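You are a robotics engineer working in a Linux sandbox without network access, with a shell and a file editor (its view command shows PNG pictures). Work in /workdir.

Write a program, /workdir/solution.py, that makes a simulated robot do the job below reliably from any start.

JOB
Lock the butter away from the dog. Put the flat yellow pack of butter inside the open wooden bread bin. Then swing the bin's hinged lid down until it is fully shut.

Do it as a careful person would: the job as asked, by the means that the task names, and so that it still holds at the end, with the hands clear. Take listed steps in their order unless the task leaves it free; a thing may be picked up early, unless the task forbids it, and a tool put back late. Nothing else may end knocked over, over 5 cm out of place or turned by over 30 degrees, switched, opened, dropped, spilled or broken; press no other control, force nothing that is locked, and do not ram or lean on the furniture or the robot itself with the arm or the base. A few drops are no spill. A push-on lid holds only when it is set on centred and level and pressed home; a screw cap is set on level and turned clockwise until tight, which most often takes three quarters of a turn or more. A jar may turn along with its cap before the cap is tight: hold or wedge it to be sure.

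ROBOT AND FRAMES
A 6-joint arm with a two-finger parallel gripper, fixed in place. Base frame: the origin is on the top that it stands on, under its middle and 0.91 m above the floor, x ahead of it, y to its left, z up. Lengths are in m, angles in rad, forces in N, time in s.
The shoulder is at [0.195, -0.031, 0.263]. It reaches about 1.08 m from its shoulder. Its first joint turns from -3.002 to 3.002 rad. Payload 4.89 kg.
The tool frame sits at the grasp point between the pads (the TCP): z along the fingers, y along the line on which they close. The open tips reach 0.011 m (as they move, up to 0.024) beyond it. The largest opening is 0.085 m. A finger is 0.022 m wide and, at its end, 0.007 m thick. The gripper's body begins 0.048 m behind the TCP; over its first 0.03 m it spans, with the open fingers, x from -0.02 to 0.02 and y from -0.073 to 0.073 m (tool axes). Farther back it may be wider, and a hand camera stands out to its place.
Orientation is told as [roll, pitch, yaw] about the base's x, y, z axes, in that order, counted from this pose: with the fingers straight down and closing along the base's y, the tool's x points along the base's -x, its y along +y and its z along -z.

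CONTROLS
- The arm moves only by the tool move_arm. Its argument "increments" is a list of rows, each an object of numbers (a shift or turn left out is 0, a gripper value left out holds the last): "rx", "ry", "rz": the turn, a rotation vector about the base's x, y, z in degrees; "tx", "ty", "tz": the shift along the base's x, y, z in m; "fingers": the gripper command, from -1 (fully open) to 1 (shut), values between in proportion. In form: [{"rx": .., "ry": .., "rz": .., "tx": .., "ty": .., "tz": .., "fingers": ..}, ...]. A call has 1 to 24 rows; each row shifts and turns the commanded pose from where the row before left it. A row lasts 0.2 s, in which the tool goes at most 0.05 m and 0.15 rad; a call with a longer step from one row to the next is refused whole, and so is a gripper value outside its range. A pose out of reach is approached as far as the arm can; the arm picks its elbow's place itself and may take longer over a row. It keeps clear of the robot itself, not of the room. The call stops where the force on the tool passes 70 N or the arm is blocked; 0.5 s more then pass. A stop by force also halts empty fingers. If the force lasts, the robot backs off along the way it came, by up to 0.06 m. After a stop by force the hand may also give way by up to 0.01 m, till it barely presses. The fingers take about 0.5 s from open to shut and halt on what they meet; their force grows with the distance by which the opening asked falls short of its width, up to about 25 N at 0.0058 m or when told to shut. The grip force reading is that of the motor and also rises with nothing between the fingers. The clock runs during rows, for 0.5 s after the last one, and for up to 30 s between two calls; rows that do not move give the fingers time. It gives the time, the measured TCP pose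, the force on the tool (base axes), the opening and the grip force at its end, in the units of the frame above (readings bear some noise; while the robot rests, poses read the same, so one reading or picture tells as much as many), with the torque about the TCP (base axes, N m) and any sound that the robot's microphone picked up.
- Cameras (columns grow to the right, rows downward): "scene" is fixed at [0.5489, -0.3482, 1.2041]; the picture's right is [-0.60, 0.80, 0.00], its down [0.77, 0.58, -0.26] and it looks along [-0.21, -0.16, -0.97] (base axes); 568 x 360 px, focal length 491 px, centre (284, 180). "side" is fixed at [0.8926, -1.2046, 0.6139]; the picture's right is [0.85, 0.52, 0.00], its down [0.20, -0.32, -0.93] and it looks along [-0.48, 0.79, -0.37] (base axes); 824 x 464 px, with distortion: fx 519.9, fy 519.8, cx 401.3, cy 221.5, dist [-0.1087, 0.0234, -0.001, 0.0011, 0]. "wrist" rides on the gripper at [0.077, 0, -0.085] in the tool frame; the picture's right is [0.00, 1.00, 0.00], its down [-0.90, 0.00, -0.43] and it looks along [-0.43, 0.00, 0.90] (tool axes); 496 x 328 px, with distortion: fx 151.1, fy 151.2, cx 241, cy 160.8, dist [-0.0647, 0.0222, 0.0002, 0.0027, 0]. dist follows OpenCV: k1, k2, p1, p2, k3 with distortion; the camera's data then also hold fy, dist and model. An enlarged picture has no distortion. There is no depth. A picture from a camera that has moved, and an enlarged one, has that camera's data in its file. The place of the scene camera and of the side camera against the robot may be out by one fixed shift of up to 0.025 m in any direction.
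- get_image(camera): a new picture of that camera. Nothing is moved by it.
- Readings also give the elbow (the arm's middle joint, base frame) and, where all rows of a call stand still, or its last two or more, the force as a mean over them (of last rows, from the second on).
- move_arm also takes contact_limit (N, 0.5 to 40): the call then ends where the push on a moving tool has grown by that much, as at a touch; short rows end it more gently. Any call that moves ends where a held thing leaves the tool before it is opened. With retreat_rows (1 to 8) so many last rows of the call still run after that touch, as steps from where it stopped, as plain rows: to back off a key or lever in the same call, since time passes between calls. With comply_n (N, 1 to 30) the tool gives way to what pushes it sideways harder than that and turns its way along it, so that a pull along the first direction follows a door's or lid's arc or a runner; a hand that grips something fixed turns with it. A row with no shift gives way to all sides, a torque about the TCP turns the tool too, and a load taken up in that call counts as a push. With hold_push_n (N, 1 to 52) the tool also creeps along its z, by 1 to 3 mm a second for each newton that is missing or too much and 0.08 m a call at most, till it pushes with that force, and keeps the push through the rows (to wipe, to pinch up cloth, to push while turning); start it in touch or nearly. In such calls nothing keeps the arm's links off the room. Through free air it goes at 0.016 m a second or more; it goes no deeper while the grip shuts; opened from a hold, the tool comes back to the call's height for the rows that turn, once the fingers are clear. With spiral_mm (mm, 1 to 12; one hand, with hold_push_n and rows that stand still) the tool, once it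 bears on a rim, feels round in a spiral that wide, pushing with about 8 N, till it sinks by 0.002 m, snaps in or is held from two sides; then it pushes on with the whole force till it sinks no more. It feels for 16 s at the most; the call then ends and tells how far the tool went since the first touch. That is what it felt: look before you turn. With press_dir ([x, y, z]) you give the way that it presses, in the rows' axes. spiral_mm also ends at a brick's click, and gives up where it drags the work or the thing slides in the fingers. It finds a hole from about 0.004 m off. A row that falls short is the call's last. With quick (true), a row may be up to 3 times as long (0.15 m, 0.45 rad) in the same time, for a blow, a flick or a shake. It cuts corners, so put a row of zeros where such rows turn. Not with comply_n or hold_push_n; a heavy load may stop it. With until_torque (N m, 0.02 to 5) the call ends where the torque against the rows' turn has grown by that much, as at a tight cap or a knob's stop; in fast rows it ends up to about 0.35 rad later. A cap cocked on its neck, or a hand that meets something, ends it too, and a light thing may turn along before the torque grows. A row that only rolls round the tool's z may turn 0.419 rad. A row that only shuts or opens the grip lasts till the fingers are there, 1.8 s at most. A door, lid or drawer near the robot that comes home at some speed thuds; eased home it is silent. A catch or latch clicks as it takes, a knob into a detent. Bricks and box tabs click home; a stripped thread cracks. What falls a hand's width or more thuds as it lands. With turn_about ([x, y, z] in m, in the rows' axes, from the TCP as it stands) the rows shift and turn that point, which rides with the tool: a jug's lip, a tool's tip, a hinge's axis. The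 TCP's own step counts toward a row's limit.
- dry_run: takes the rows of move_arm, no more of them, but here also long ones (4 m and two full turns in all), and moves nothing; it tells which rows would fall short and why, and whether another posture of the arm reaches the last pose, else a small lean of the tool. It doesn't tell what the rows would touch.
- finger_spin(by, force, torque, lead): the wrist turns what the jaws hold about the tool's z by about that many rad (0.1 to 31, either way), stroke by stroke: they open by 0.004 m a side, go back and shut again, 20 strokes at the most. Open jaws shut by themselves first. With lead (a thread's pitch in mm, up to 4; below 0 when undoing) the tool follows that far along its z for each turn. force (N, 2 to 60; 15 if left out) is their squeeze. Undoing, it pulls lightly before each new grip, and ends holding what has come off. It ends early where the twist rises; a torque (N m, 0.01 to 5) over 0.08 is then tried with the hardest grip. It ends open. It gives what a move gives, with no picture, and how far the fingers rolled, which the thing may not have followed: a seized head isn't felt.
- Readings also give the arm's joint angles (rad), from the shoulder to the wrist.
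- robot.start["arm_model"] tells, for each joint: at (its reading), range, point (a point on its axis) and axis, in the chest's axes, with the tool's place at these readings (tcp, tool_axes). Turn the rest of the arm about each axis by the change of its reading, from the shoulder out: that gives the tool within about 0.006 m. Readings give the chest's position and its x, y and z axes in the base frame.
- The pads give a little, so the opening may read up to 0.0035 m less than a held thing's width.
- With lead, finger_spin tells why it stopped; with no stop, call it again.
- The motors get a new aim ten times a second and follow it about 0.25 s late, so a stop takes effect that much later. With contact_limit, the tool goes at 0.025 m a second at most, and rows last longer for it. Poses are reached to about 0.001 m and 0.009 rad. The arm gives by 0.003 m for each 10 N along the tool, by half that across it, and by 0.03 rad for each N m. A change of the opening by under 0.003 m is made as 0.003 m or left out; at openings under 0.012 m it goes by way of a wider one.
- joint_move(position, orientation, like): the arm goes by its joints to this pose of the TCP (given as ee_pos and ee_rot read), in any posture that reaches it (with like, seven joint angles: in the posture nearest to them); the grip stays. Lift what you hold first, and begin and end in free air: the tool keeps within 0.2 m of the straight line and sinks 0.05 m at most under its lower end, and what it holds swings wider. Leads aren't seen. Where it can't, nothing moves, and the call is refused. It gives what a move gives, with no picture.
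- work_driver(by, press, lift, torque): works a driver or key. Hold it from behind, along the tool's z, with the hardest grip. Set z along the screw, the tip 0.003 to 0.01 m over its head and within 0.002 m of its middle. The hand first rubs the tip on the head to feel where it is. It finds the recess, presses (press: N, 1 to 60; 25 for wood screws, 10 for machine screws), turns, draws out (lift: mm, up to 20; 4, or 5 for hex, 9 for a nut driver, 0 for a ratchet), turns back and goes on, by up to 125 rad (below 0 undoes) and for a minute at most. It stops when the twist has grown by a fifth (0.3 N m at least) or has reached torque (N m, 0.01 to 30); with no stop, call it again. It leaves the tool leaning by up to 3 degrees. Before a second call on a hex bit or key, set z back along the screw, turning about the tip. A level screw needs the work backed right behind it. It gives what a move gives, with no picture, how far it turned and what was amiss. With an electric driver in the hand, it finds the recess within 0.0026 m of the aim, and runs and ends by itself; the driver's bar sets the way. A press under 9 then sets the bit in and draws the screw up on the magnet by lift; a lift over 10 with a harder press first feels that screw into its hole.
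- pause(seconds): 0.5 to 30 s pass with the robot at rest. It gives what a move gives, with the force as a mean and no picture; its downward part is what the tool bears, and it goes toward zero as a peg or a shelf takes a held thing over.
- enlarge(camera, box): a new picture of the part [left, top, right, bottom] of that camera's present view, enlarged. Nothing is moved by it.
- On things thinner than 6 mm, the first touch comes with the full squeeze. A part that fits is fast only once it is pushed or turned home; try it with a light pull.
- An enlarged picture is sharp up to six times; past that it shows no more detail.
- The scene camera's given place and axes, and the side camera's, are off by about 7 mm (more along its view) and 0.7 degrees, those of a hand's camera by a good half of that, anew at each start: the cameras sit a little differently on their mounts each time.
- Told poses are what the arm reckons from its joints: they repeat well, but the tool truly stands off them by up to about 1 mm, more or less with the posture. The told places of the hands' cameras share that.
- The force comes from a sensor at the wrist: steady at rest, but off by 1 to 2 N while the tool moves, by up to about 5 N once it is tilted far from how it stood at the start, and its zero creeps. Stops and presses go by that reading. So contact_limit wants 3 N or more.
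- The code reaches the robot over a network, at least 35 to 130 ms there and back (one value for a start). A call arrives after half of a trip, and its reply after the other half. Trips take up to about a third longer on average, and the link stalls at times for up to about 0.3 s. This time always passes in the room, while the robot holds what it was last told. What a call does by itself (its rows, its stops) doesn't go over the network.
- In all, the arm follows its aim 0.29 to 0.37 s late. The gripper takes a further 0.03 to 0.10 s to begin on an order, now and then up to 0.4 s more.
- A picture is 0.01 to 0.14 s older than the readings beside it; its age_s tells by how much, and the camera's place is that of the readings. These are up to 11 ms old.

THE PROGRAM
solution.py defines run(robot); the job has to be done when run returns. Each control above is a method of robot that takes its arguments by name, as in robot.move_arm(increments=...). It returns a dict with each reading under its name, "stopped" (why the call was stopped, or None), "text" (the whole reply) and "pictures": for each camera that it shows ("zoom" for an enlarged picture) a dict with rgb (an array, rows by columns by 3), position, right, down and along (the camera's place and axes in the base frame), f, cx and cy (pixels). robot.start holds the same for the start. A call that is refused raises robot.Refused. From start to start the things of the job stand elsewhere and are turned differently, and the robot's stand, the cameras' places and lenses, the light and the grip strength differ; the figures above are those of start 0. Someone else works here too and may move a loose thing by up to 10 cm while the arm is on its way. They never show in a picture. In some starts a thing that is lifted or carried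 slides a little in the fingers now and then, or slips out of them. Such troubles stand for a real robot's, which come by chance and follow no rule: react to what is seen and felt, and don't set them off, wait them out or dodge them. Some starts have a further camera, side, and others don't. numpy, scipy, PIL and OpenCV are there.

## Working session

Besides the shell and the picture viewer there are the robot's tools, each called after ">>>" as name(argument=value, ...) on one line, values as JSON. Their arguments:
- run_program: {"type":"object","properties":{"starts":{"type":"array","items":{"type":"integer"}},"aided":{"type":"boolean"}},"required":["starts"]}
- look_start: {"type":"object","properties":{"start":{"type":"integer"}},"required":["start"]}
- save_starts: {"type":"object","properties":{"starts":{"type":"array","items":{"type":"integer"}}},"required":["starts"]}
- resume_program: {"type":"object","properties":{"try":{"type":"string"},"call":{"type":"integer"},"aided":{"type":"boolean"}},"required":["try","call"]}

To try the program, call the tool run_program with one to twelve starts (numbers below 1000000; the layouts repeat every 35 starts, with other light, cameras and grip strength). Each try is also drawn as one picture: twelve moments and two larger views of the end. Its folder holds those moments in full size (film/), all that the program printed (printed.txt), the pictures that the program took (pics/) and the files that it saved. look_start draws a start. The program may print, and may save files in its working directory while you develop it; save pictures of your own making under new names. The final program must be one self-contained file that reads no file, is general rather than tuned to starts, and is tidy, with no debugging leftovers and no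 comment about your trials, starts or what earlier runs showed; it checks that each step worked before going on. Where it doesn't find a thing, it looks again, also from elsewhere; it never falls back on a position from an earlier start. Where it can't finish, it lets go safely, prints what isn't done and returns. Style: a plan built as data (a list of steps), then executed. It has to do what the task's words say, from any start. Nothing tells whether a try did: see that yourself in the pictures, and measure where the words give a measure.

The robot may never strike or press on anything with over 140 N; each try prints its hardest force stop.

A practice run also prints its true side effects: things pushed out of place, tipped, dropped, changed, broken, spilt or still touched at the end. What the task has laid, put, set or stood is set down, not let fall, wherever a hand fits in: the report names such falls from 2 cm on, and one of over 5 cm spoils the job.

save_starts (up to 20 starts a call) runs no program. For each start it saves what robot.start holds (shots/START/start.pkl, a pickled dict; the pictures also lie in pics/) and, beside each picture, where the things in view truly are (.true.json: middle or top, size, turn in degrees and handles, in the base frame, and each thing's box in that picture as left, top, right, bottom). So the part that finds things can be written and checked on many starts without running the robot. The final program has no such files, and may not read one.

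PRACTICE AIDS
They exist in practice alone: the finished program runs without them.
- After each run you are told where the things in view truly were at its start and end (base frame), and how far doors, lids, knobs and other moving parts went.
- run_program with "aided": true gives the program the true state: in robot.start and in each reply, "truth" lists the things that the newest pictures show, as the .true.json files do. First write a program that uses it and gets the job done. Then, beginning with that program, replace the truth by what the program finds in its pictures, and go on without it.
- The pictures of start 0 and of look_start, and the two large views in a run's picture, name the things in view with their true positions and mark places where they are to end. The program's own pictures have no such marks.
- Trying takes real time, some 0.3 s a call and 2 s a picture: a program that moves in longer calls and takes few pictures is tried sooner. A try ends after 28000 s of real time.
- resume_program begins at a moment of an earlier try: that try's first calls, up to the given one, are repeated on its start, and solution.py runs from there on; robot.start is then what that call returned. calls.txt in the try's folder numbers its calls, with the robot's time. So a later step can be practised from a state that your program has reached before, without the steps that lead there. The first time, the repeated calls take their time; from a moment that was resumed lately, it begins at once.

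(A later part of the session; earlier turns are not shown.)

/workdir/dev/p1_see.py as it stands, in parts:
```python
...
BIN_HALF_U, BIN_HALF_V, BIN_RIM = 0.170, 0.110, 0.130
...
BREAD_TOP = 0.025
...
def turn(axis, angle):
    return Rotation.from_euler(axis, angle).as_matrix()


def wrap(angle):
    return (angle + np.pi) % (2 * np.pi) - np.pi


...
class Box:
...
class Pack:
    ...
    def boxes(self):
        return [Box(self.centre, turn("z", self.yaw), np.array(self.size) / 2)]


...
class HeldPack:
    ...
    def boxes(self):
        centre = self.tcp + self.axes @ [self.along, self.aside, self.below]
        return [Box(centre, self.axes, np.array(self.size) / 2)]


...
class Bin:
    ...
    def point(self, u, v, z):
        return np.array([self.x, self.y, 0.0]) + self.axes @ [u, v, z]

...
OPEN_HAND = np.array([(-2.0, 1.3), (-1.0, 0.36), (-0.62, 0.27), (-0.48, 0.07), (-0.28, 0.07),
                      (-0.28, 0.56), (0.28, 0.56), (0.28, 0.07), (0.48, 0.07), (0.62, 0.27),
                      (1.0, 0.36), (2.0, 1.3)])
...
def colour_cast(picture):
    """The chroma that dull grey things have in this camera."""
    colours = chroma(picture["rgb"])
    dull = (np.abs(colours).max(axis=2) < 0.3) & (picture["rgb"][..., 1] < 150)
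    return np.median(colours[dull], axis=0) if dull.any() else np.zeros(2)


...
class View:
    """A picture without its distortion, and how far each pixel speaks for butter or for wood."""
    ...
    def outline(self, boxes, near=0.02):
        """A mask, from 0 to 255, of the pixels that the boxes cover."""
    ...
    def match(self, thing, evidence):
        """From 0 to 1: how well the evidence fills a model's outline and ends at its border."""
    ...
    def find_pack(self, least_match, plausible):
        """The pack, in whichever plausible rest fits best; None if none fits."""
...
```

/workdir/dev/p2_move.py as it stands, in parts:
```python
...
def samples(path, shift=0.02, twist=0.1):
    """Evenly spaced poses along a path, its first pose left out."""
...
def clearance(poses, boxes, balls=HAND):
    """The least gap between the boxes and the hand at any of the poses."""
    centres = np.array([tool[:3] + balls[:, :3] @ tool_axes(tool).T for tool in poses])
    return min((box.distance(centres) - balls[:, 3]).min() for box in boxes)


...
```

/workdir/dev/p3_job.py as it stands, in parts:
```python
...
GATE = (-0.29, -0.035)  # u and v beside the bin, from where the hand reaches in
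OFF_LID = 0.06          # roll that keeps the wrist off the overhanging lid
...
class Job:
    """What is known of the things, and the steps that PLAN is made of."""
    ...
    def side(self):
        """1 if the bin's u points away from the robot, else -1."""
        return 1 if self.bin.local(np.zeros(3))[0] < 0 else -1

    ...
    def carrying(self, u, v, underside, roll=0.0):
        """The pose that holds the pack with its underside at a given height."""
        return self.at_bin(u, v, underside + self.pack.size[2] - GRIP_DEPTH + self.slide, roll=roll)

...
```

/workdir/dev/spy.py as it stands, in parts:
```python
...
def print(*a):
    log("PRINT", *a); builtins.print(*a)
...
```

>>> run_program(starts=[7000,7002,7003,7004,7006,7007,7009,7010,7011,7013,7015,7017])

```text
start 7000: the program ran to its end; ended at 79 s after 42 calls; force stops 0; side effects: none; picture: runs/042_start7000/film.png
truly, at the start (base frame, m): salted butter box middle [0.249, -0.452, 0.023], turned -167.0 degrees; bread bin inside top [0.63, -0.573, 0.012], turned -45.0 degrees; bread bin lid middle [0.689, -0.513, 0.253], turned to 80.0 degrees (shut 0.0, open 88.0)
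truly, at the end (base frame, m): salted butter box middle [0.629, -0.559, 0.047], turned 135.0 degrees; bread bin inside top [0.63, -0.573, 0.012], turned -45.0 degrees; bread bin lid middle [0.628, -0.574, 0.138], turned to -0.0 degrees (shut 0.0, open 88.0); spray trigger middle [0.65, -0.24, 0.213], turned to -0.0 degrees (shut 0.0, open 22.0); lavender stalk middle [0.732, -0.162, 0.314], turned -46.0 degrees; succulent tray middle [0.798, -0.253, 0.239], turned -45.0 degrees; red ribbon bow middle [0.678, -0.149, 0.235], turned -45.0 degrees; kitchen spray bottle middle [0.674, -0.263, 0.134], turned -45.0 degrees; bread bin middle [0.63, -0.573, 0.065], turned -45.0 degrees; slice of bread middle [0.576, -0.52, 0.019]; white brush pot middle [0.75, -0.141, 0.263], turned -45.0 degrees; plant food dropper bottle middle [0.877, -0.282, 0.265], turned -45.0 degrees; short lavender stalk middle [0.753, -0.124, 0.297], turned -45.0 degrees; black paint brush middle [0.766, -0.13, 0.301], turned -48.0 degrees; white ginger jar middle [0.842, -0.165, 0.293], turned -45.0 degrees; soap plunger middle [0.894, -0.477, 0.151], slid to -0.0 (shut 0.0, open 0.014)
truly, parts that move: bread bin lid turns from 0 (shut) to 88 (open) degrees: 80 at the start, -0 to 80 on the way, -0 at the end; spray trigger turns from 0 (shut) to 22 (open) degrees: -0 at the start, -0 to -0 on the way, -0 at the end; soap plunger slides from 0 (shut) to 14 (open) mm: -0 at the start, -0 to -0 on the way, -0 at the end; left cupboard right door turns from 0 (shut) to 100 (open) degrees: 0 at the start, 0 to 0 on the way, 0 at the end; window second drawer slides from 0 (shut) to 420 (open) mm: 0 at the start, 0 to 0 on the way, 0 at the end
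Done: the butter is in the bread bin and the lid is shut.

start 7002: the program ran to its end; ended at 147 s after 92 calls; force stops 0; side effects: none; picture: runs/042_start7002/film.png
truly, at the start (base frame, m): salted butter box middle [0.42, -0.635, 0.023], turned 136.0 degrees; bread bin inside top [0.665, -0.608, 0.012], turned -45.0 degrees; bread bin lid middle [0.724, -0.548, 0.253], turned to 80.0 degrees (shut 0.0, open 88.0)
truly, at the end (base frame, m): salted butter box middle [0.662, -0.6, 0.047], turned 135.0 degrees; bread bin inside top [0.665, -0.608, 0.012], turned -45.0 degrees; bread bin lid middle [0.663, -0.609, 0.138], turned to -0.0 degrees (shut 0.0, open 88.0); spray trigger middle [0.686, -0.275, 0.213], turned to -0.0 degrees (shut 0.0, open 22.0); lavender stalk middle [0.768, -0.198, 0.314], turned -46.0 degrees; succulent tray middle [0.833, -0.288, 0.239], turned -45.0 degrees; red ribbon bow middle [0.713, -0.185, 0.235], turned -45.0 degrees; kitchen spray bottle middle [0.709, -0.299, 0.134], turned -45.0 degrees; bread bin middle [0.665, -0.608, 0.065], turned -45.0 degrees; slice of bread middle [0.611, -0.556, 0.018]; plant food dropper bottle middle [0.912, -0.318, 0.265], turned -45.0 degrees; white brush pot middle [0.785, -0.177, 0.263], turned -45.0 degrees; short lavender stalk middle [0.788, -0.159, 0.297], turned -45.0 degrees; black paint brush middle [0.801, -0.166, 0.301], turned -48.0 degrees; white ginger jar middle [0.877, -0.201, 0.293], turned -45.0 degrees; soap plunger middle [0.93, -0.513, 0.151], slid to -0.0 (shut 0.0, open 0.014)
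truly, parts that move: bread bin lid turns from 0 (shut) to 88 (open) degrees: 80 at the start, -0 to 80 on the way, -0 at the end; spray trigger turns from 0 (shut) to 22 (open) degrees: -0 at the start, -0 to -0 on the way, -0 at the end; window top drawer slides from 0 (shut) to 420 (open) mm: 0 at the start, 0 to 0 on the way, 0 at the end; left cupboard right door turns from 0 (shut) to 100 (open) degrees: 0 at the start, 0 to 0 on the way, 0 at the end; soap plunger slides from 0 (shut) to 14 (open) mm: -0 at the start, -0 to -0 on the way, -0 at the end; window second drawer slides from 0 (shut) to 420 (open) mm: 0 at the start, 0 to 0 on the way, 0 at the end
Could not lift the pack: stopped in row 4: the held thing left the tool.
Could not lift the pack: stopped in row 4: the held thing left the tool.
Done: the butter is in the bread bin and the lid is shut.

start 7003: the program ran to its end; ended at 163 s after 112 calls; force stops 0; side effects: none; picture: runs/042_start7003/film.png
truly, at the start (base frame, m): salted butter box middle [0.195, -0.315, 0.023], turned 38.0 degrees; bread bin inside top [0.665, -0.608, 0.012], turned -45.0 degrees; bread bin lid middle [0.725, -0.548, 0.253], turned to 80.0 degrees (shut 0.0, open 88.0); lavender stalk middle [0.768, -0.197, 0.314], turned -46.0 degrees; red ribbon bow middle [0.714, -0.184, 0.235], turned -45.0 degrees; short lavender stalk middle [0.788, -0.159, 0.297], turned -45.0 degrees; extractor wall switch middle [0.425, 0.113, 0.174], turned to -9.0 degrees (shut -9.0, open 9.0); black paint brush middle [0.802, -0.166, 0.301], turned -48.0 degrees; white brush pot middle [0.785, -0.176, 0.263], turned -45.0 degrees; spray trigger middle [0.686, -0.275, 0.213], turned to -0.0 degrees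 (shut 0.0, open 22.0); white ginger jar middle [0.877, -0.2, 0.293], turned -45.0 degrees; back door socket right switch middle [0.301, 0.237, 0.199], turned to -9.0 degrees (shut -9.0, open 9.0)
truly, at the end (base frame, m): bread bin lid middle [0.664, -0.609, 0.138], turned to -0.0 degrees (shut 0.0, open 88.0); spray trigger middle [0.686, -0.275, 0.213], turned to -0.0 degrees (shut 0.0, open 22.0); lavender stalk middle [0.768, -0.197, 0.314], turned -46.0 degrees; succulent tray middle [0.833, -0.288, 0.239], turned -45.0 degrees; red ribbon bow middle [0.714, -0.184, 0.235], turned -45.0 degrees; kitchen spray bottle middle [0.709, -0.299, 0.134], turned -45.0 degrees; bread bin middle [0.665, -0.608, 0.065], turned -45.0 degrees; slice of bread middle [0.611, -0.555, 0.019]; white brush pot middle [0.785, -0.176, 0.263], turned -45.0 degrees; short lavender stalk middle [0.788, -0.159, 0.297], turned -45.0 degrees; black paint brush middle [0.802, -0.166, 0.301], turned -48.0 degrees; plant food dropper bottle middle [0.912, -0.318, 0.265], turned -45.0 degrees; white ginger jar middle [0.877, -0.2, 0.293], turned -45.0 degrees
truly, parts that move: bread bin lid turns from 0 (shut) to 88 (open) degrees: 80 at the start, -0 to 80 on the way, -0 at the end; extractor wall switch turns from -9 (shut) to 9 (open) degrees: -9 at the start, -9 to -9 on the way, -9 at the end; spray trigger turns from 0 (shut) to 22 (open) degrees: -0 at the start, -0 to -0 on the way, -0 at the end; back door socket right switch turns from -9 (shut) to 9 (open) degrees: -9 at the start, -9 to -9 on the way, -9 at the end; soap plunger slides from 0 (shut) to 14 (open) mm: -0 at the start, -0 to -0 on the way, -0 at the end
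Could not lift the pack: the fingers do not hold the pack.
Could not free the hand: stopped in row 1: the held thing left the tool.
Could not lay the pack into the bin: stopped in row 7: the held thing left the tool.
Could not make room to grip the pack: the arm fell short of its goal.
Done: the butter is in the bread bin and the lid is shut.

start 7004: the program ran to its end; ended at 97 s after 61 calls; force stops 0; side effects: none; picture: runs/042_start7004/film.png
truly, at the start (base frame, m): salted butter box middle [0.177, -0.515, 0.023], turned -44.0 degrees; bread bin inside top [0.665, -0.679, 0.012], turned -45.0 degrees; bread bin lid middle [0.724, -0.619, 0.253], turned to 80.0 degrees (shut 0.0, open 88.0); lavender stalk middle [0.768, -0.268, 0.314], turned -46.0 degrees; red ribbon bow middle [0.713, -0.255, 0.235], turned -45.0 degrees
truly, at the end (base frame, m): salted butter box middle [0.661, -0.669, 0.047], turned -45.0 degrees; bread bin inside top [0.665, -0.679, 0.012], turned -45.0 degrees; bread bin lid middle [0.663, -0.68, 0.138], turned to -0.0 degrees (shut 0.0, open 88.0); spray trigger middle [0.686, -0.346, 0.213], turned to -0.0 degrees (shut 0.0, open 22.0); lavender stalk middle [0.768, -0.268, 0.314], turned -46.0 degrees; succulent tray middle [0.833, -0.359, 0.239], turned -45.0 degrees; red ribbon bow middle [0.713, -0.255, 0.235], turned -45.0 degrees; kitchen spray bottle middle [0.709, -0.37, 0.134], turned -45.0 degrees; bread bin middle [0.665, -0.679, 0.065], turned -45.0 degrees; slice of bread middle [0.611, -0.627, 0.018]; white brush pot middle [0.785, -0.247, 0.263], turned -45.0 degrees; plant food dropper bottle middle [0.912, -0.389, 0.265], turned -45.0 degrees; short lavender stalk middle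 [0.788, -0.23, 0.297], turned -45.0 degrees; black paint brush middle [0.801, -0.237, 0.301], turned -48.0 degrees; white ginger jar middle [0.877, -0.272, 0.293], turned -45.0 degrees; soap plunger middle [0.93, -0.584, 0.151], slid to -0.0 (shut 0.0, open 0.014)
truly, parts that move: bread bin lid turns from 0 (shut) to 88 (open) degrees: 80 at the start, -0 to 80 on the way, -0 at the end; spray trigger turns from 0 (shut) to 22 (open) degrees: -0 at the start, -0 to -0 on the way, -0 at the end; soap plunger slides from 0 (shut) to 14 (open) mm: -0 at the start, -0 to -0 on the way, -0 at the end
Could not lift the pack: stopped in row 4: the held thing left the tool.
Done: the butter is in the bread bin and the lid is shut.

start 7006: the program ran to its end; ended at 85 s after 49 calls; force stops 0; side effects: none; picture: runs/042_start7006/film.png
truly, at the start (base frame, m): salted butter box middle [0.298, -0.249, 0.023], turned 78.0 degrees; bread bin inside top [0.665, -0.608, 0.012], turned -45.0 degrees; bread bin lid middle [0.725, -0.548, 0.253], turned to 80.0 degrees (shut 0.0, open 88.0); spray trigger middle [0.686, -0.275, 0.213], turned to -0.0 degrees (shut 0.0, open 22.0); lavender stalk middle [0.768, -0.197, 0.314], turned -46.0 degrees; red ribbon bow middle [0.714, -0.184, 0.235], turned -45.0 degrees; short lavender stalk middle [0.788, -0.159, 0.297], turned -45.0 degrees; black paint brush middle [0.802, -0.166, 0.301], turned -48.0 degrees
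truly, at the end (base frame, m): salted butter box middle [0.658, -0.596, 0.047], turned 135.0 degrees; bread bin inside top [0.665, -0.608, 0.012], turned -45.0 degrees; bread bin lid middle [0.664, -0.609, 0.138], turned to -0.0 degrees (shut 0.0, open 88.0); spray trigger middle [0.686, -0.275, 0.213], turned to -0.0 degrees (shut 0.0, open 22.0); lavender stalk middle [0.768, -0.197, 0.314], turned -46.0 degrees; succulent tray middle [0.833, -0.288, 0.239], turned -45.0 degrees; red ribbon bow middle [0.714, -0.184, 0.235], turned -45.0 degrees; kitchen spray bottle middle [0.709, -0.299, 0.134], turned -45.0 degrees; bread bin middle [0.665, -0.608, 0.065], turned -45.0 degrees; slice of bread middle [0.611, -0.556, 0.019]; white brush pot middle [0.785, -0.176, 0.263], turned -45.0 degrees; plant food dropper bottle middle [0.912, -0.318, 0.265], turned -45.0 degrees; short lavender stalk middle [0.788, -0.159, 0.297], turned -45.0 degrees; black paint brush middle [0.802, -0.166, 0.301], turned -48.0 degrees; white ginger jar middle [0.877, -0.2, 0.293], turned -45.0 degrees
truly, parts that move: bread bin lid turns from 0 (shut) to 88 (open) degrees: 80 at the start, -0 to 80 on the way, -0 at the end; spray trigger turns from 0 (shut) to 22 (open) degrees: -0 at the start, -0 to -0 on the way, -0 at the end; extractor wall switch turns from -9 (shut) to 9 (open) degrees: -9 at the start, -9 to -9 on the way, -9 at the end; soap plunger slides from 0 (shut) to 14 (open) mm: -0 at the start, -0 to -0 on the way, -0 at the end; window top drawer slides from 0 (shut) to 420 (open) mm: 0 at the start, 0 to 0 on the way, 0 at the end; window second drawer slides from 0 (shut) to 420 (open) mm: 0 at the start, 0 to 0 on the way, 0 at the end
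Done: the butter is in the bread bin and the lid is shut.

start 7007: the program ran to its end; ended at 119 s after 79 calls; force stops 0; side effects: none; picture: runs/042_start7007/film.png
truly, at the start (base frame, m): salted butter box middle [0.224, -0.422, 0.023], turned -66.0 degrees; bread bin inside top [0.594, -0.608, 0.012], turned -45.0 degrees; bread bin lid middle [0.654, -0.548, 0.253], turned to 80.0 degrees (shut 0.0, open 88.0); lavender stalk middle [0.697, -0.197, 0.314], turned -46.0 degrees; red ribbon bow middle [0.643, -0.184, 0.235], turned -45.0 degrees; short lavender stalk middle [0.718, -0.159, 0.297], turned -45.0 degrees; black paint brush middle [0.731, -0.166, 0.301], turned -48.0 degrees; spray trigger middle [0.615, -0.275, 0.213], turned to -0.0 degrees (shut 0.0, open 22.0); white brush pot middle [0.714, -0.176, 0.263], turned -45.0 degrees; white ginger jar middle [0.806, -0.2, 0.293], turned -45.0 degrees; succulent tray middle [0.762, -0.288, 0.239], turned -45.0 degrees; extractor wall switch middle [0.355, 0.113, 0.174], turned to -9.0 degrees (shut -9.0, open 9.0); kitchen spray bottle middle [0.639, -0.299, 0.134], turned -45.0 degrees; pink measuring cup middle [0.46, -0.106, 0.024], turned -45.0 degrees; bin liner roll middle [0.499, -0.25, 0.028], turned -77.0 degrees
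truly, at the end (base frame, m): salted butter box middle [0.585, -0.599, 0.047], turned -45.0 degrees; bread bin inside top [0.594, -0.608, 0.012], turned -45.0 degrees; bread bin lid middle [0.593, -0.609, 0.138], turned to -0.0 degrees (shut 0.0, open 88.0); spray trigger middle [0.615, -0.275, 0.213], turned to -0.0 degrees (shut 0.0, open 22.0); lavender stalk middle [0.697, -0.197, 0.314], turned -46.0 degrees; succulent tray middle [0.762, -0.288, 0.239], turned -45.0 degrees; red ribbon bow middle [0.643, -0.184, 0.235], turned -45.0 degrees; kitchen spray bottle middle [0.639, -0.299, 0.134], turned -45.0 degrees; bread bin middle [0.594, -0.608, 0.065], turned -45.0 degrees; slice of bread middle [0.541, -0.556, 0.018]; white brush pot middle [0.714, -0.176, 0.263], turned -45.0 degrees; plant food dropper bottle middle [0.842, -0.318, 0.265], turned -45.0 degrees; short lavender stalk middle [0.718, -0.159, 0.297], turned -45.0 degrees; black paint brush middle [0.731, -0.166, 0.301], turned -48.0 degrees; white ginger jar middle [0.806, -0.2, 0.293], turned -45.0 degrees
truly, parts that move: bread bin lid turns from 0 (shut) to 88 (open) degrees: 80 at the start, -0 to 80 on the way, -0 at the end; spray trigger turns from 0 (shut) to 22 (open) degrees: -0 at the start, -0 to -0 on the way, -0 at the end; extractor wall switch turns from -9 (shut) to 9 (open) degrees: -9 at the start, -9 to -9 on the way, -9 at the end; left cupboard right door turns from 0 (shut) to 100 (open) degrees: 0 at the start, 0 to 0 on the way, 0 at the end; soap plunger slides from 0 (shut) to 14 (open) mm: -0 at the start, -0 to -0 on the way, -0 at the end
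Could not lift the pack: stopped in row 4: the held thing left the tool.
Could not carry the pack to the bin: stopped in row 7: the held thing left the tool.
Done: the butter is in the bread bin and the lid is shut.

start 7009: the program ran to its end; ended at 131 s after 115 calls; force stops 0; side effects: none; picture: runs/042_start7009/film.png
truly, at the start (base frame, m): salted butter box middle [0.255, -0.491, 0.023], turned 39.0 degrees; bread bin inside top [0.629, -0.573, 0.012], turned -45.0 degrees; bread bin lid middle [0.689, -0.513, 0.253], turned to 80.0 degrees (shut 0.0, open 88.0); lavender stalk middle [0.732, -0.162, 0.314], turned -46.0 degrees; red ribbon bow middle [0.678, -0.149, 0.235], turned -45.0 degrees; short lavender stalk middle [0.753, -0.124, 0.297], turned -45.0 degrees; black paint brush middle [0.766, -0.131, 0.301], turned -48.0 degrees; spray trigger middle [0.65, -0.24, 0.213], turned to -0.0 degrees (shut 0.0, open 22.0); white brush pot middle [0.75, -0.141, 0.263], turned -45.0 degrees
truly, at the end (base frame, m): salted butter box middle [0.255, -0.491, 0.023], turned 39.0 degrees; bread bin inside top [0.629, -0.573, 0.012], turned -45.0 degrees; bread bin lid middle [0.689, -0.513, 0.253], turned to 80.0 degrees (shut 0.0, open 88.0); slice of bread middle [0.576, -0.521, 0.019]; bread bin middle [0.629, -0.573, 0.065], turned -45.0 degrees; bin liner roll middle [0.534, -0.215, 0.028], turned -77.0 degrees
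truly, parts that move: bread bin lid turns from 0 (shut) to 88 (open) degrees: 80 at the start, 80 to 80 on the way, 80 at the end; spray trigger turns from 0 (shut) to 22 (open) degrees: -0 at the start, -0 to -0 on the way, -0 at the end; soap plunger slides from 0 (shut) to 14 (open) mm: -0 at the start, -0 to -0 on the way, -0 at the end
Could not grip the pack: stopped in row 2: the force on the tool changed by as much as was asked.
Could not grip the pack: stopped in row 2: the force on the tool changed by as much as was asked.
Could not grip the pack: stopped in row 2: the force on the tool changed by as much as was asked.
Could not grip the pack: stopped in row 2: the force on the tool changed by as much as was asked.
Could not grip the pack: stopped in row 2: the force on the tool changed by as much as was asked.
Could not grip the pack: stopped in row 2: the force on the tool changed by as much as was asked.
Not done: the butter is not in the bread bin, and the lid is not shut.

start 7010: the program ran to its end; ended at 83 s after 42 calls; force stops 0; side effects: none; picture: runs/042_start7010/film.png
truly, at the start (base frame, m): salted butter box middle [0.378, -0.441, 0.023], turned -111.0 degrees; bread bin inside top [0.7, -0.643, 0.012], turned -45.0 degrees; bread bin lid middle [0.76, -0.583, 0.253], turned to 80.0 degrees (shut 0.0, open 88.0)
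truly, at the end (base frame, m): salted butter box middle [0.694, -0.636, 0.047], turned -45.0 degrees; bread bin lid middle [0.699, -0.644, 0.138], turned to -0.0 degrees (shut 0.0, open 88.0); spray trigger middle [0.721, -0.311, 0.213], turned to -0.0 degrees (shut 0.0, open 22.0); lavender stalk middle [0.803, -0.233, 0.314], turned -46.0 degrees; succulent tray middle [0.868, -0.324, 0.239], turned -45.0 degrees; red ribbon bow middle [0.749, -0.22, 0.235], turned -45.0 degrees; kitchen spray bottle middle [0.745, -0.334, 0.134], turned -45.0 degrees; bread bin middle [0.7, -0.643, 0.065], turned -45.0 degrees; slice of bread middle [0.647, -0.591, 0.019]; plant food dropper bottle middle [0.948, -0.353, 0.265], turned -45.0 degrees; white brush pot middle [0.82, -0.212, 0.263], turned -45.0 degrees; short lavender stalk middle [0.824, -0.194, 0.297], turned -45.0 degrees; black paint brush middle [0.837, -0.201, 0.301], turned -48.0 degrees; white ginger jar middle [0.912, -0.236, 0.293], turned -45.0 degrees; soap plunger middle [0.965, -0.548, 0.151], slid to -0.0 (shut 0.0, open 0.014); slice of bread middle [0.742, -0.686, 0.019]
truly, parts that move: bread bin lid turns from 0 (shut) to 88 (open) degrees: 80 at the start, -0 to 80 on the way, -0 at the end; spray trigger turns from 0 (shut) to 22 (open) degrees: -0 at the start, -0 to -0 on the way, -0 at the end; left cupboard right door turns from 0 (shut) to 100 (open) degrees: 0 at the start, 0 to 0 on the way, 0 at the end; soap plunger slides from 0 (shut) to 14 (open) mm: -0 at the start, -0 to -0 on the way, -0 at the end; window second drawer slides from 0 (shut) to 420 (open) mm: 0 at the start, 0 to 0 on the way, 0 at the end
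Done: the butter is in the bread bin and the lid is shut.

start 7011: the program ran to its end; ended at 80 s after 43 calls; force stops 0; side effects: none; picture: runs/042_start7011/film.png
truly, at the start (base frame, m): salted butter box middle [0.26, -0.324, 0.023], turned -2.0 degrees; bread bin inside top [0.594, -0.608, 0.012], turned -45.0 degrees; bread bin lid middle [0.654, -0.548, 0.253], turned to 80.0 degrees (shut 0.0, open 88.0)
truly, at the end (base frame, m): salted butter box middle [0.592, -0.598, 0.047], turned -45.0 degrees; bread bin inside top [0.594, -0.608, 0.012], turned -45.0 degrees; bread bin lid middle [0.593, -0.609, 0.138], turned to -0.0 degrees (shut 0.0, open 88.0); spray trigger middle [0.615, -0.275, 0.213], turned to -0.0 degrees (shut 0.0, open 22.0); lavender stalk middle [0.697, -0.197, 0.314], turned -46.0 degrees; succulent tray middle [0.762, -0.288, 0.239], turned -45.0 degrees; red ribbon bow middle [0.643, -0.184, 0.235], turned -45.0 degrees; kitchen spray bottle middle [0.639, -0.299, 0.134], turned -45.0 degrees; bread bin middle [0.594, -0.608, 0.065], turned -45.0 degrees; slice of bread middle [0.541, -0.556, 0.019]; plant food dropper bottle middle [0.842, -0.318, 0.265], turned -45.0 degrees; white brush pot middle [0.714, -0.176, 0.263], turned -45.0 degrees; short lavender stalk middle [0.718, -0.159, 0.297], turned -45.0 degrees; black paint brush middle [0.731, -0.166, 0.301], turned -48.0 degrees; white ginger jar middle [0.806, -0.2, 0.293], turned -45.0 degrees; soap plunger middle [0.859, -0.513, 0.151], slid to -0.0 (shut 0.0, open 0.014)
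truly, parts that move: bread bin lid turns from 0 (shut) to 88 (open) degrees: 80 at the start, -0 to 80 on the way, -0 at the end; spray trigger turns from 0 (shut) to 22 (open) degrees: -0 at the start, -0 to -0 on the way, -0 at the end; soap plunger slides from 0 (shut) to 14 (open) mm: -0 at the start, -0 to -0 on the way, -0 at the end
Done: the butter is in the bread bin and the lid is shut.

start 7013: the program ran to its end; ended at 80 s after 43 calls; force stops 0; side effects: none; picture: runs/042_start7013/film.png
truly, at the start (base frame, m): salted butter box middle [0.31, -0.639, 0.023], turned -60.0 degrees; bread bin inside top [0.63, -0.643, 0.012], turned -45.0 degrees; bread bin lid middle [0.689, -0.583, 0.253], turned to 80.0 degrees (shut 0.0, open 88.0)
truly, at the end (base frame, m): salted butter box middle [0.62, -0.631, 0.047], turned -45.0 degrees; bread bin inside top [0.63, -0.643, 0.012], turned -45.0 degrees; bread bin lid middle [0.628, -0.644, 0.138], turned to -0.0 degrees (shut 0.0, open 88.0); spray trigger middle [0.65, -0.311, 0.213], turned to -0.0 degrees (shut 0.0, open 22.0); lavender stalk middle [0.732, -0.233, 0.314], turned -46.0 degrees; succulent tray middle [0.798, -0.324, 0.239], turned -45.0 degrees; red ribbon bow middle [0.678, -0.22, 0.235], turned -45.0 degrees; kitchen spray bottle middle [0.674, -0.334, 0.134], turned -45.0 degrees; bread bin middle [0.63, -0.643, 0.065], turned -45.0 degrees; slice of bread middle [0.576, -0.591, 0.018]; white brush pot middle [0.75, -0.212, 0.263], turned -45.0 degrees; short lavender stalk middle [0.753, -0.194, 0.297], turned -45.0 degrees; black paint brush middle [0.766, -0.201, 0.301], turned -48.0 degrees; plant food dropper bottle middle [0.877, -0.353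, 0.265], turned -45.0 degrees; white ginger jar middle [0.842, -0.236, 0.293], turned -45.0 degrees
truly, parts that move: bread bin lid turns from 0 (shut) to 88 (open) degrees: 80 at the start, -0 to 80 on the way, -0 at the end; spray trigger turns from 0 (shut) to 22 (open) degrees: -0 at the start, -0 to -0 on the way, -0 at the end; soap plunger slides from 0 (shut) to 14 (open) mm: -0 at the start, -0 to -0 on the way, -0 at the end
Done: the butter is in the bread bin and the lid is shut.

start 7015: the program ran to its end; ended at 84 s after 45 calls; force stops 0; side effects: none; picture: runs/042_start7015/film.png
truly, at the start (base frame, m): salted butter box middle [0.332, -0.462, 0.023], turned 24.0 degrees; bread bin inside top [0.665, -0.679, 0.012], turned -45.0 degrees; bread bin lid middle [0.724, -0.619, 0.253], turned to 80.0 degrees (shut 0.0, open 88.0)
truly, at the end (base frame, m): salted butter box middle [0.659, -0.669, 0.047], turned -45.0 degrees; bread bin inside top [0.665, -0.679, 0.012], turned -45.0 degrees; bread bin lid middle [0.663, -0.68, 0.138], turned to -0.0 degrees (shut 0.0, open 88.0); spray trigger middle [0.686, -0.346, 0.213], turned to -0.0 degrees (shut 0.0, open 22.0); lavender stalk middle [0.768, -0.268, 0.314], turned -46.0 degrees; succulent tray middle [0.833, -0.359, 0.239], turned -45.0 degrees; red ribbon bow middle [0.713, -0.255, 0.235], turned -45.0 degrees; kitchen spray bottle middle [0.709, -0.37, 0.134], turned -45.0 degrees; bread bin middle [0.665, -0.679, 0.065], turned -45.0 degrees; slice of bread middle [0.611, -0.627, 0.019]; white brush pot middle [0.785, -0.247, 0.263], turned -45.0 degrees; short lavender stalk middle [0.788, -0.23, 0.297], turned -45.0 degrees; plant food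 dropper bottle middle [0.912, -0.389, 0.265], turned -45.0 degrees; black paint brush middle [0.801, -0.237, 0.301], turned -48.0 degrees; white ginger jar middle [0.877, -0.272, 0.293], turned -45.0 degrees
truly, parts that move: bread bin lid turns from 0 (shut) to 88 (open) degrees: 80 at the start, -0 to 80 on the way, -0 at the end; spray trigger turns from 0 (shut) to 22 (open) degrees: -0 at the start, -0 to -0 on the way, -0 at the end; soap plunger slides from 0 (shut) to 14 (open) mm: -0 at the start, -0 to -0 on the way, -0 at the end; left cupboard right door turns from 0 (shut) to 100 (open) degrees: 0 at the start, 0 to 0 on the way, 0 at the end; window top drawer slides from 0 (shut) to 420 (open) mm: 0 at the start, 0 to 0 on the way, 0 at the end
Done: the butter is in the bread bin and the lid is shut.

start 7017: the program ran to its end; ended at 80 s after 42 calls; force stops 0; side effects: none; picture: runs/042_start7017/film.png
truly, at the start (base frame, m): salted butter box middle [0.41, -0.518, 0.023], turned -59.0 degrees; bread bin inside top [0.665, -0.679, 0.012], turned -45.0 degrees; bread bin lid middle [0.725, -0.619, 0.253], turned to 80.0 degrees (shut 0.0, open 88.0); extractor wall switch middle [0.425, 0.042, 0.174], turned to -9.0 degrees (shut -9.0, open 9.0); lavender stalk middle [0.768, -0.268, 0.314], turned -46.0 degrees; red ribbon bow middle [0.714, -0.255, 0.235], turned -45.0 degrees; black paint brush middle [0.802, -0.236, 0.301], turned -48.0 degrees
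truly, at the end (base frame, m): salted butter box middle [0.658, -0.668, 0.047], turned -45.0 degrees; bread bin lid middle [0.664, -0.68, 0.138], turned to -0.0 degrees (shut 0.0, open 88.0); spray trigger middle [0.686, -0.346, 0.213], turned to -0.0 degrees (shut 0.0, open 22.0); lavender stalk middle [0.768, -0.268, 0.314], turned -46.0 degrees; succulent tray middle [0.833, -0.359, 0.239], turned -45.0 degrees; red ribbon bow middle [0.714, -0.255, 0.235], turned -45.0 degrees; kitchen spray bottle middle [0.709, -0.37, 0.134], turned -45.0 degrees; bread bin middle [0.665, -0.679, 0.065], turned -45.0 degrees; white brush pot middle [0.785, -0.247, 0.263], turned -45.0 degrees; plant food dropper bottle middle [0.912, -0.389, 0.265], turned -45.0 degrees; black paint brush middle [0.802, -0.236, 0.301], turned -48.0 degrees; white ginger jar middle [0.877, -0.271, 0.293], turned -45.0 degrees; soap plunger middle [0.93, -0.583, 0.151], slid to -0.0 (shut 0.0, open 0.014)
truly, parts that move: bread bin lid turns from 0 (shut) to 88 (open) degrees: 80 at the start, -0 to 80 on the way, -0 at the end; extractor wall switch turns from -9 (shut) to 9 (open) degrees: -9 at the start, -9 to -9 on the way, -9 at the end; spray trigger turns from 0 (shut) to 22 (open) degrees: -0 at the start, -0 to -0 on the way, -0 at the end; window top drawer slides from 0 (shut) to 420 (open) mm: 0 at the start, 0 to 0 on the way, 0 at the end; soap plunger slides from 0 (shut) to 14 (open) mm: -0 at the start, -0 to -0 on the way, -0 at the end; window second drawer slides from 0 (shut) to 420 (open) mm: 0 at the start, 0 to 0 on the way, 0 at the end
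Done: the butter is in the bread bin and the lid is shut.
```

```bash
cd /workdir; ls runs/042_start7009/pics | head -24; head -30 runs/042_start7009/calls.txt | tr '\n' ';'; cat runs/042_start7009/pics/009_wrist.json 2>/dev/null
```

```text
000_scene.json
000_scene.png
000_side.json
000_side.png
000_wrist.json
000_wrist.png
001_scene.json
001_scene.png
003_wrist.json
003_wrist.png
004_scene.json
004_scene.png
006_wrist.json
006_wrist.png
010_wrist.json
010_wrist.png
013_wrist.json
013_wrist.png
025_wrist.json
025_wrist.png
026_scene.json
026_scene.png
028_wrist.json
028_wrist.png
1 0.1 s get_image;2 3.5 s move_arm;3 3.6 s get_image;4 3.9 s get_image;5 6.7 s move_arm;6 6.8 s get_image;7 7.0 s dry_run;8 10.3 s move_arm;9 10.5 s get_image;10 10.7 s dry_run;11 12.0 s move_arm;12 12.2 s get_image;13 12.4 s dry_run;14 12.5 s dry_run;15 13.8 s move_arm;16 16.5 s move_arm;17 17.6 s pause;18 18.9 s move_arm;19 20.1 s move_arm;20 21.4 s move_arm;21 25.2 s move_arm;22 25.3 s get_image;23 25.6 s get_image;24 28.4 s move_arm;25 28.5 s get_image;26 28.8 s dry_run;27 32.1 s move_arm;28 32.2 s get_image;29 32.5 s dry_run;30 33.8 s move_arm;
```

View /workdir/runs/042_start7009/film.png

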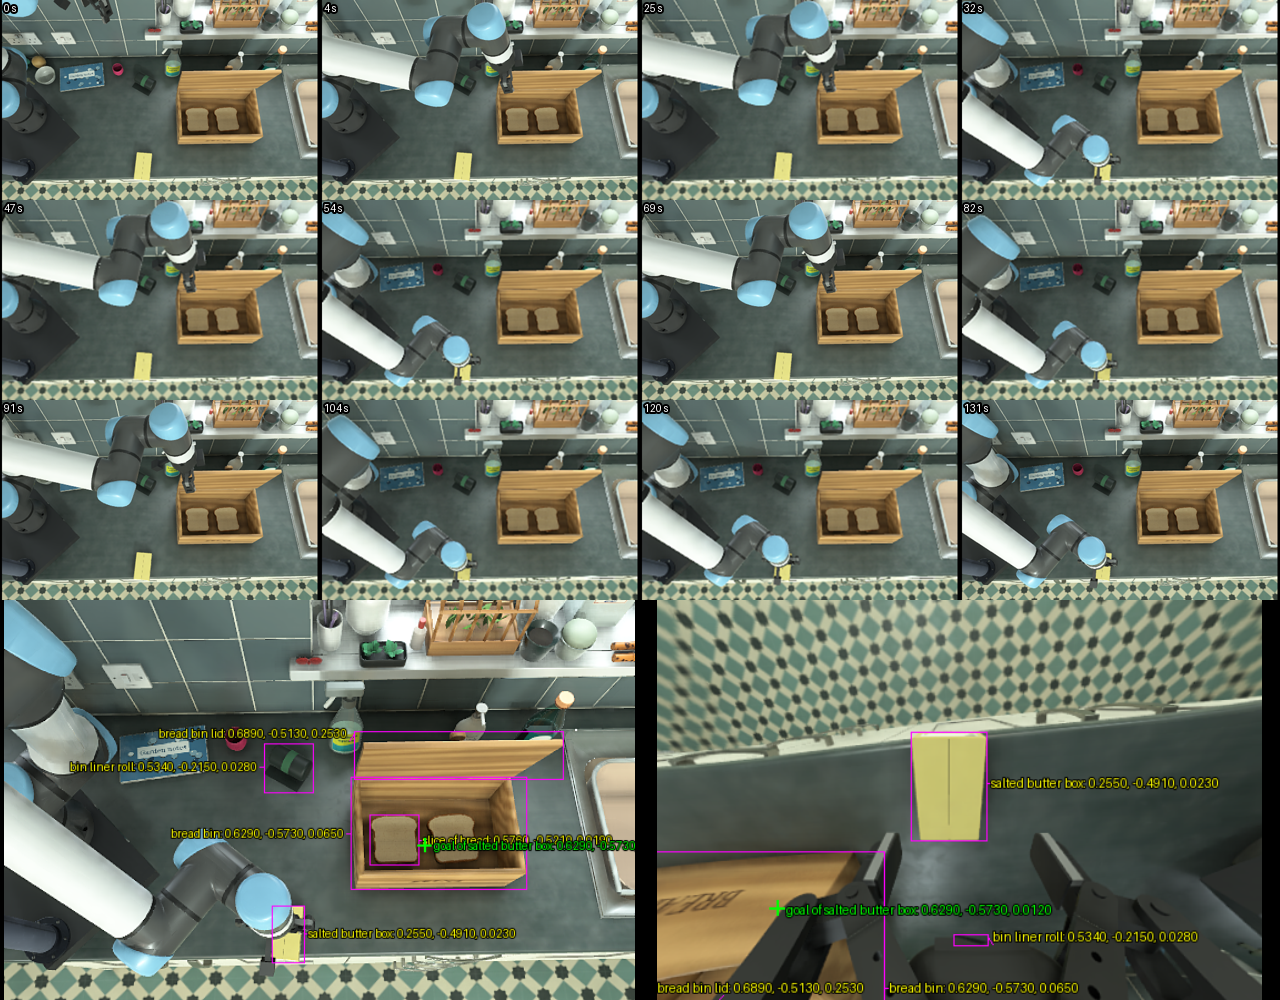

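```bash
cd /workdir/dev; cat > t_png.py <<'E'
import json,sys,numpy as np,cv2
from p1_see import *
d=sys.argv[1]; tx,ty,tyaw=map(float,sys.argv[2].split(','))
def load(n):
    p=json.load(open(f'{d}/pics/{n}_wrist.json')); p['rgb']=cv2.imread(f'{d}/pics/{n}_wrist.png')[...,::-1].copy(); return p
p0=load('000'); ims=[]; print({k:v for k,v in p0.items() if k!='rgb'}, colour_cast(p0))
for n in sys.argv[3:]:
    p=load(n); v=View(p,colour_cast(p0),OPEN_HAND); m=v.find_pack(0,lambda k:k.foot==0 and np.hypot(k.x-tx,k.y-ty)<0.1)
    print(n,m.size,'err',np.round(turn('z',m.yaw).T@[m.x-tx,m.y-ty,0]*1e3,1),round(np.degrees(wrap(2*(m.yaw-np.radians(tyaw)))/2),1),'match %.2f'%v.match(m,v.butter))
    M=np.eye(3); M[:2,:2]=np.diag(v.focal); M[:2,2]=v.middle
    rgb=cv2.undistort(p['rgb'],M,np.array(p['dist'],float)); b=cv2.cvtColor(np.uint8((v.butter+1)*127),cv2.COLOR_GRAY2RGB)
    for im in (rgb,b):
        for mm,c in ((m,(255,0,0)),(Pack(tx,ty,np.radians(tyaw)),(0,120,255))):
            cv2.drawContours(im,cv2.findContours(np.uint8(v.outline(mm.boxes())>127),cv2.RETR_EXTERNAL,cv2.CHAIN_APPROX_NONE)[0],-1,c,1)
    ims.append(np.vstack([rgb,b]))
cv2.imwrite('/workdir/view/side.png',np.hstack(ims)[...,::-1])
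E
python3 t_png.py ../runs/042_start7009 0.255,-0.491,39 006 010 013
```

```text
{'position': [0.3795, -0.1275, 0.6077], 'right': [-0.002, 1.0, -0.0008], 'down': [0.9024, 0.0021, 0.431], 'along': [0.431, 0.0001, -0.9024], 'f': 151.1, 'cx': 241.0, 'cy': 160.8, 'fy': 151.2, 'dist': [-0.0647, 0.0222, 0.0002, 0.0027, 0], 'model': 'radial', 'age_s': 0.037} [-0.08383524  0.07732654]
006 (0.11, 0.065, 0.045) err [12.9  1.1  0. ] -0.5 match 0.96
010 (0.11, 0.065, 0.045) err [ 2.1 10.6  0. ] 0.1 match 0.96
013 (0.11, 0.065, 0.045) err [ 1.3 10.7  0. ] 0.0 match 0.96
```

View /workdir/view/side.png

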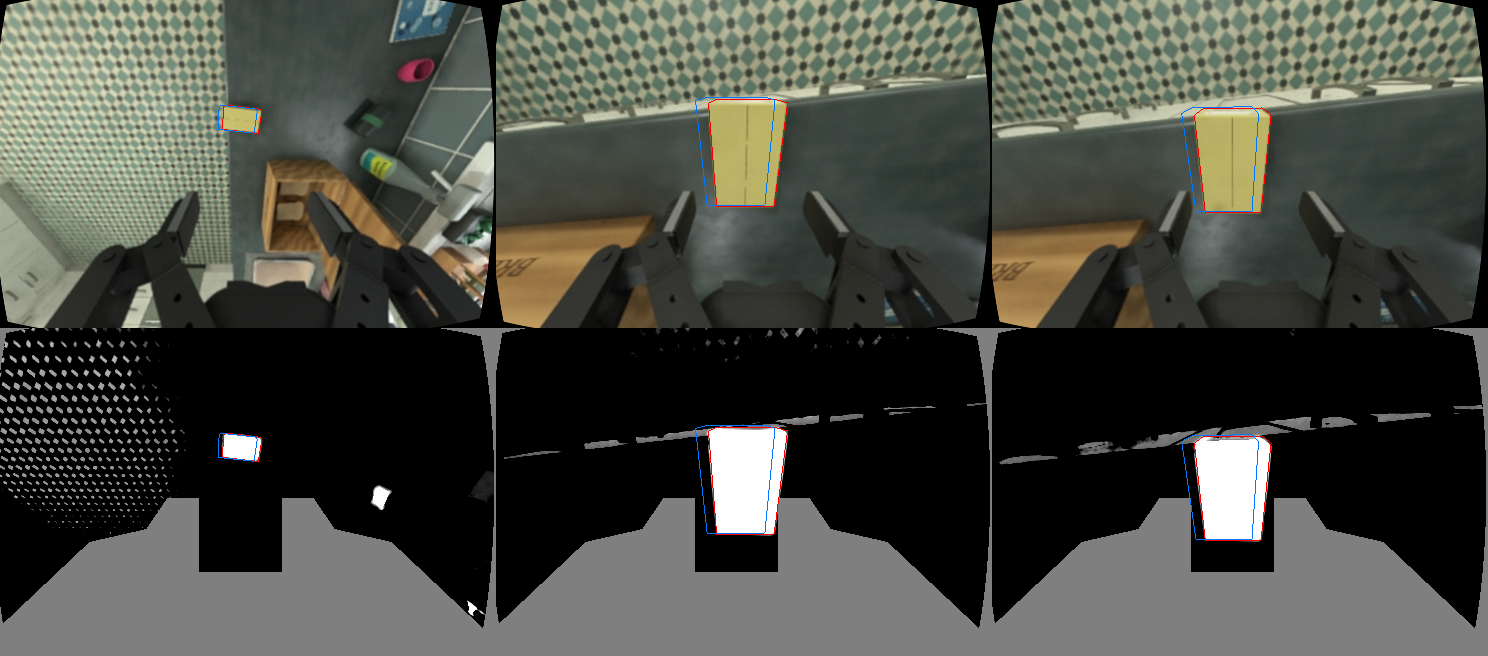

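```bash
cd /workdir/dev; cat > t_cal.py <<'E'
import glob,re,numpy as np,pickle
R=[]
for lg in sorted(glob.glob('/workdir/runs/0[2-4]*/log.txt')):
    if int(lg.split('/')[-2][:3])<24: continue
    L=open(lg).read().split('\n'); b=a=pk=None
    for i,l in enumerate(L):
        if 'measure_bin picture' in l and b is None and 'ERR' in L[i+1]: b=list(map(float,L[i+1].split('ERR')[1].split())); w=L[i+1].split(); bx,by,yaw=float(w[2]),float(w[3]),np.radians(float(w[5]))
        if 'SEE held along' in l and a is None: a=float(l.split()[5])
    if b is None or a is None: continue
    side=1 if (bx*np.cos(yaw)+by*np.sin(yaw))>0 else -1
    R.append((a,b[1]*side,b[1],b[0]*side,side))
R=np.array(R); print(len(R))
for s in (1,-1):
    A=R[R[:,4]==s]; print('side',s,len(A),'aside mean/sd',A[:,0].mean().round(1),A[:,0].std().round(1),'bin v err',A[:,2].mean().round(1),A[:,2].std().round(1),'corr',np.corrcoef(A[:,0],A[:,1])[0,1].round(2),'resid',((A[:,1]-A[:,0])*s).mean().round(1),(A[:,1]-A[:,0]).std().round(1),np.abs(A[:,1]-A[:,0]).max().round(1),'was',np.abs(A[:,1]).max())
E
python3 t_cal.py; cat margins.py | head -30; python3 margins.py 024 | tail -14
```

```text
53
side 1 53 aside mean/sd -1.1 1.9 bin v err 2.8 2.8 corr 0.67 resid 3.9 2.1 7.0 was 10.9
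import glob,re,sys,collections,numpy as np
D=collections.defaultdict(list)
for lg in sorted(glob.glob('/workdir/runs/*/log.txt')):
    if int(lg.split('/')[-2][:3])<int(sys.argv[1]): continue
    who=None
    for l in open(lg):
        m=re.match(r'(\d+) (\S+) picture (\w+)',l)
        if m: who=m[2]+' '+m[3]; n=m[1]
        m=re.search(r'SEE (bin|pack) \S+ \S+ yaw \S+ match (\S+) (?:lid|h) (\S+).*?(?:ERR (\S+) (\S+) (\S+))?$',l.strip())
        if m: D[who+' '+m[1]].append((float(m[2]),float(m[3]),*[float(x or 0) for x in m.groups()[3:]],lg.split('/')[-2]+':'+n))
for k,v in D.items():
    A=np.array([x[:5] for x in v]); print(k,len(v),'match min',A[:,0].min(),v[A[:,0].argmin()][5],'med',np.median(A[:,0]),'maxerr',np.abs(A[:,2:]).max(0),'lid/h',sorted(set(np.round(A[:,1],3 if 'pack' in k.split()[-1] else 0).tolist())))
views_for_bin scene bin 53 match min 0.83 024_start27:1 med 0.98 maxerr [31.2 24.4  1.3] lid/h [79.0, 80.0, 81.0, 82.0]
measure_bin wrist bin 235 match min 0.79 024_start27:3 med 0.95 maxerr [15.9 10.9  1.7] lid/h [0.0, 1.0, 16.0, 77.0, 78.0, 79.0, 80.0]
places_for_pack scene pack 120 match min 0.43 028_start104:4 med 0.83 maxerr [720.6 238.8  88.8] lid/h [0.045, 0.065, 0.11]
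find_pack wrist pack 165 match min 0.52 036_start83:56 med 0.92 maxerr [76.4 43.8 89.7] lid/h [0.045, 0.065, 0.11]
line_up wrist pack 234 match min 0.5 039_start90:75 med 0.93 maxerr [73.1 17.3 90. ] lid/h [0.045, 0.065, 0.11]
check_stowed wrist pack 19 match min 0.8 028_start34:61 med 0.82 maxerr [18.9  5.6  2.6] lid/h [0.045]
places_for_pack side pack 45 match min 0.4 038_start104:126 med 0.76 maxerr [225.3  94.   77.9] lid/h [0.045, 0.065, 0.11]
sees_pack_in_bin wrist pack 27 match min 0.46 040_start55:79 med 0.82 maxerr [27.2 26.3 79.6] lid/h [0.045, 0.065, 0.11]/workdir/dev/t_cal.py:14: RuntimeWarning: Mean of empty slice.
  A=R[R[:,4]==s]; print('side',s,len(A),'aside mean/sd',A[:,0].mean().round(1),A[:,0].std().round(1),'bin v err',A[:,2].mean().round(1),A[:,2].std().round(1),'corr',np.corrcoef(A[:,0],A[:,1])[0,1].round(2),'resid',((A[:,1]-A[:,0])*s).mean().round(1),(A[:,1]-A[:,0]).std().round(1),np.abs(A[:,1]-A[:,0]).max().round(1),'was',np.abs(A[:,1]).max())
numpy/_core/_methods.py:144: RuntimeWarning: invalid value encountered in scalar divide
  ret = ret.dtype.type(ret / rcount)
numpy/_core/_methods.py:222: RuntimeWarning: Degrees of freedom <= 0 for slice
  ret = _var(a, axis=axis, dtype=dtype, out=out, ddof=ddof,
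numpy/_core/_methods.py:180: RuntimeWarning: invalid value encountered in divide
  arrmean = um.true_divide(arrmean, div, out=arrmean,
numpy/_core/_methods.py:214: RuntimeWarning: invalid value encountered in scalar divide
  ret = ret.dtype.type(ret / rcount)
numpy/lib/_function_base_impl.py:571: RuntimeWarning: Mean of empty slice.
  avg = a.mean(axis, **keepdims_kw)
numpy/_core/_methods.py:136: RuntimeWarning: invalid value encountered in divide
  ret = um.true_divide(
numpy/lib/_function_base_impl.py:3057: RuntimeWarning: Degrees of freedom <= 0 for slice
  c = cov(x, y, rowvar, dtype=dtype)
numpy/lib/_function_base_impl.py:2914: RuntimeWarning: divide by zero encountered in divide
  c *= np.true_divide(1, fact)
numpy/lib/_function_base_impl.py:2914: RuntimeWarning: invalid value encountered in multiply
  c *= np.true_divide(1, fact)
Traceback (most recent call last):
  File "/workdir/dev/t_cal.py", line 14, in <module>
    A=R[R[:,4]==s]; print('side',s,len(A),'aside mean/sd',A[:,0].mean().round(1),A[:,0].std().round(1),'bin v err',A[:,2].mean().round(1),A[:,2].std().round(1),'corr',np.corrcoef(A[:,0],A[:,1])[0,1].round(2),'resid',((A[:,1]-A[:,0])*s).mean().round(1),(A[:,1]-A[:,0]).std().round(1),np.abs(A[:,1]-A[:,0]).max().round(1),'was',np.abs(A[:,1]).max())
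                                                                                                                                                                                                                                                                                           ~~~~~~~~~~~~~~~~~~~~~~~~~^^
ValueError: zero-size array to reduction operation maximum which has no identity
```

```bash
cd /workdir/dev; cat > t_clear.py <<'E'
exec(open('p1_see.py').read()+open('p2_move.py').read()+open('p3_job.py').read())
j=Job.__new__(Job); j.pack=Pack(0,0,0); j.slide=0
T=Bin(0.9,0,0); lid=T.boxes()[1]
walls=[Box(T.point(0,s*0.104,0.065),T.axes,np.array([.17,.006,.065])) for s in(-1,1)]
for dv in (-0.02,-0.013,-0.007,0,0.007,0.013,0.02):
    j.bin=Bin(0.9,dv,0)
    P=[j.carrying(*GATE,BIN_RIM+0.03),j.carrying(-0.04,GATE[1],BIN_RIM+0.03,OFF_LID),j.carrying(-0.025,-0.025,BIN_RIM-0.025,OFF_LID),j.carrying(-0.012,-0.003,BREAD_TOP+0.02,OFF_LID),j.carrying(-0.012,-0.003,BREAD_TOP,OFF_LID)]
    print(dv,[[round(1e3*clearance(samples(P[i:i+2],0.005),[b])) for b in (lid,*walls)] for i in range(4)])
E
python3 t_clear.py
```

```text
-0.02 [[60, 40, 111], [62, 0, 87], [50, -4, 51], [51, -3, 51]]
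-0.013 [[53, 40, 105], [55, 7, 80], [43, 1, 44], [44, 4, 44]]
-0.007 [[47, 40, 99], [49, 13, 75], [38, 6, 38], [38, 10, 38]]
0 [[40, 42, 93], [42, 20, 69], [31, 12, 31], [32, 17, 31]]
0.007 [[33, 45, 87], [35, 27, 63], [24, 19, 24], [25, 24, 24]]
0.013 [[27, 48, 82], [29, 32, 58], [18, 25, 18], [19, 30, 18]]
0.02 [[20, 52, 76], [22, 38, 51], [11, 31, 11], [12, 37, 11]]
```

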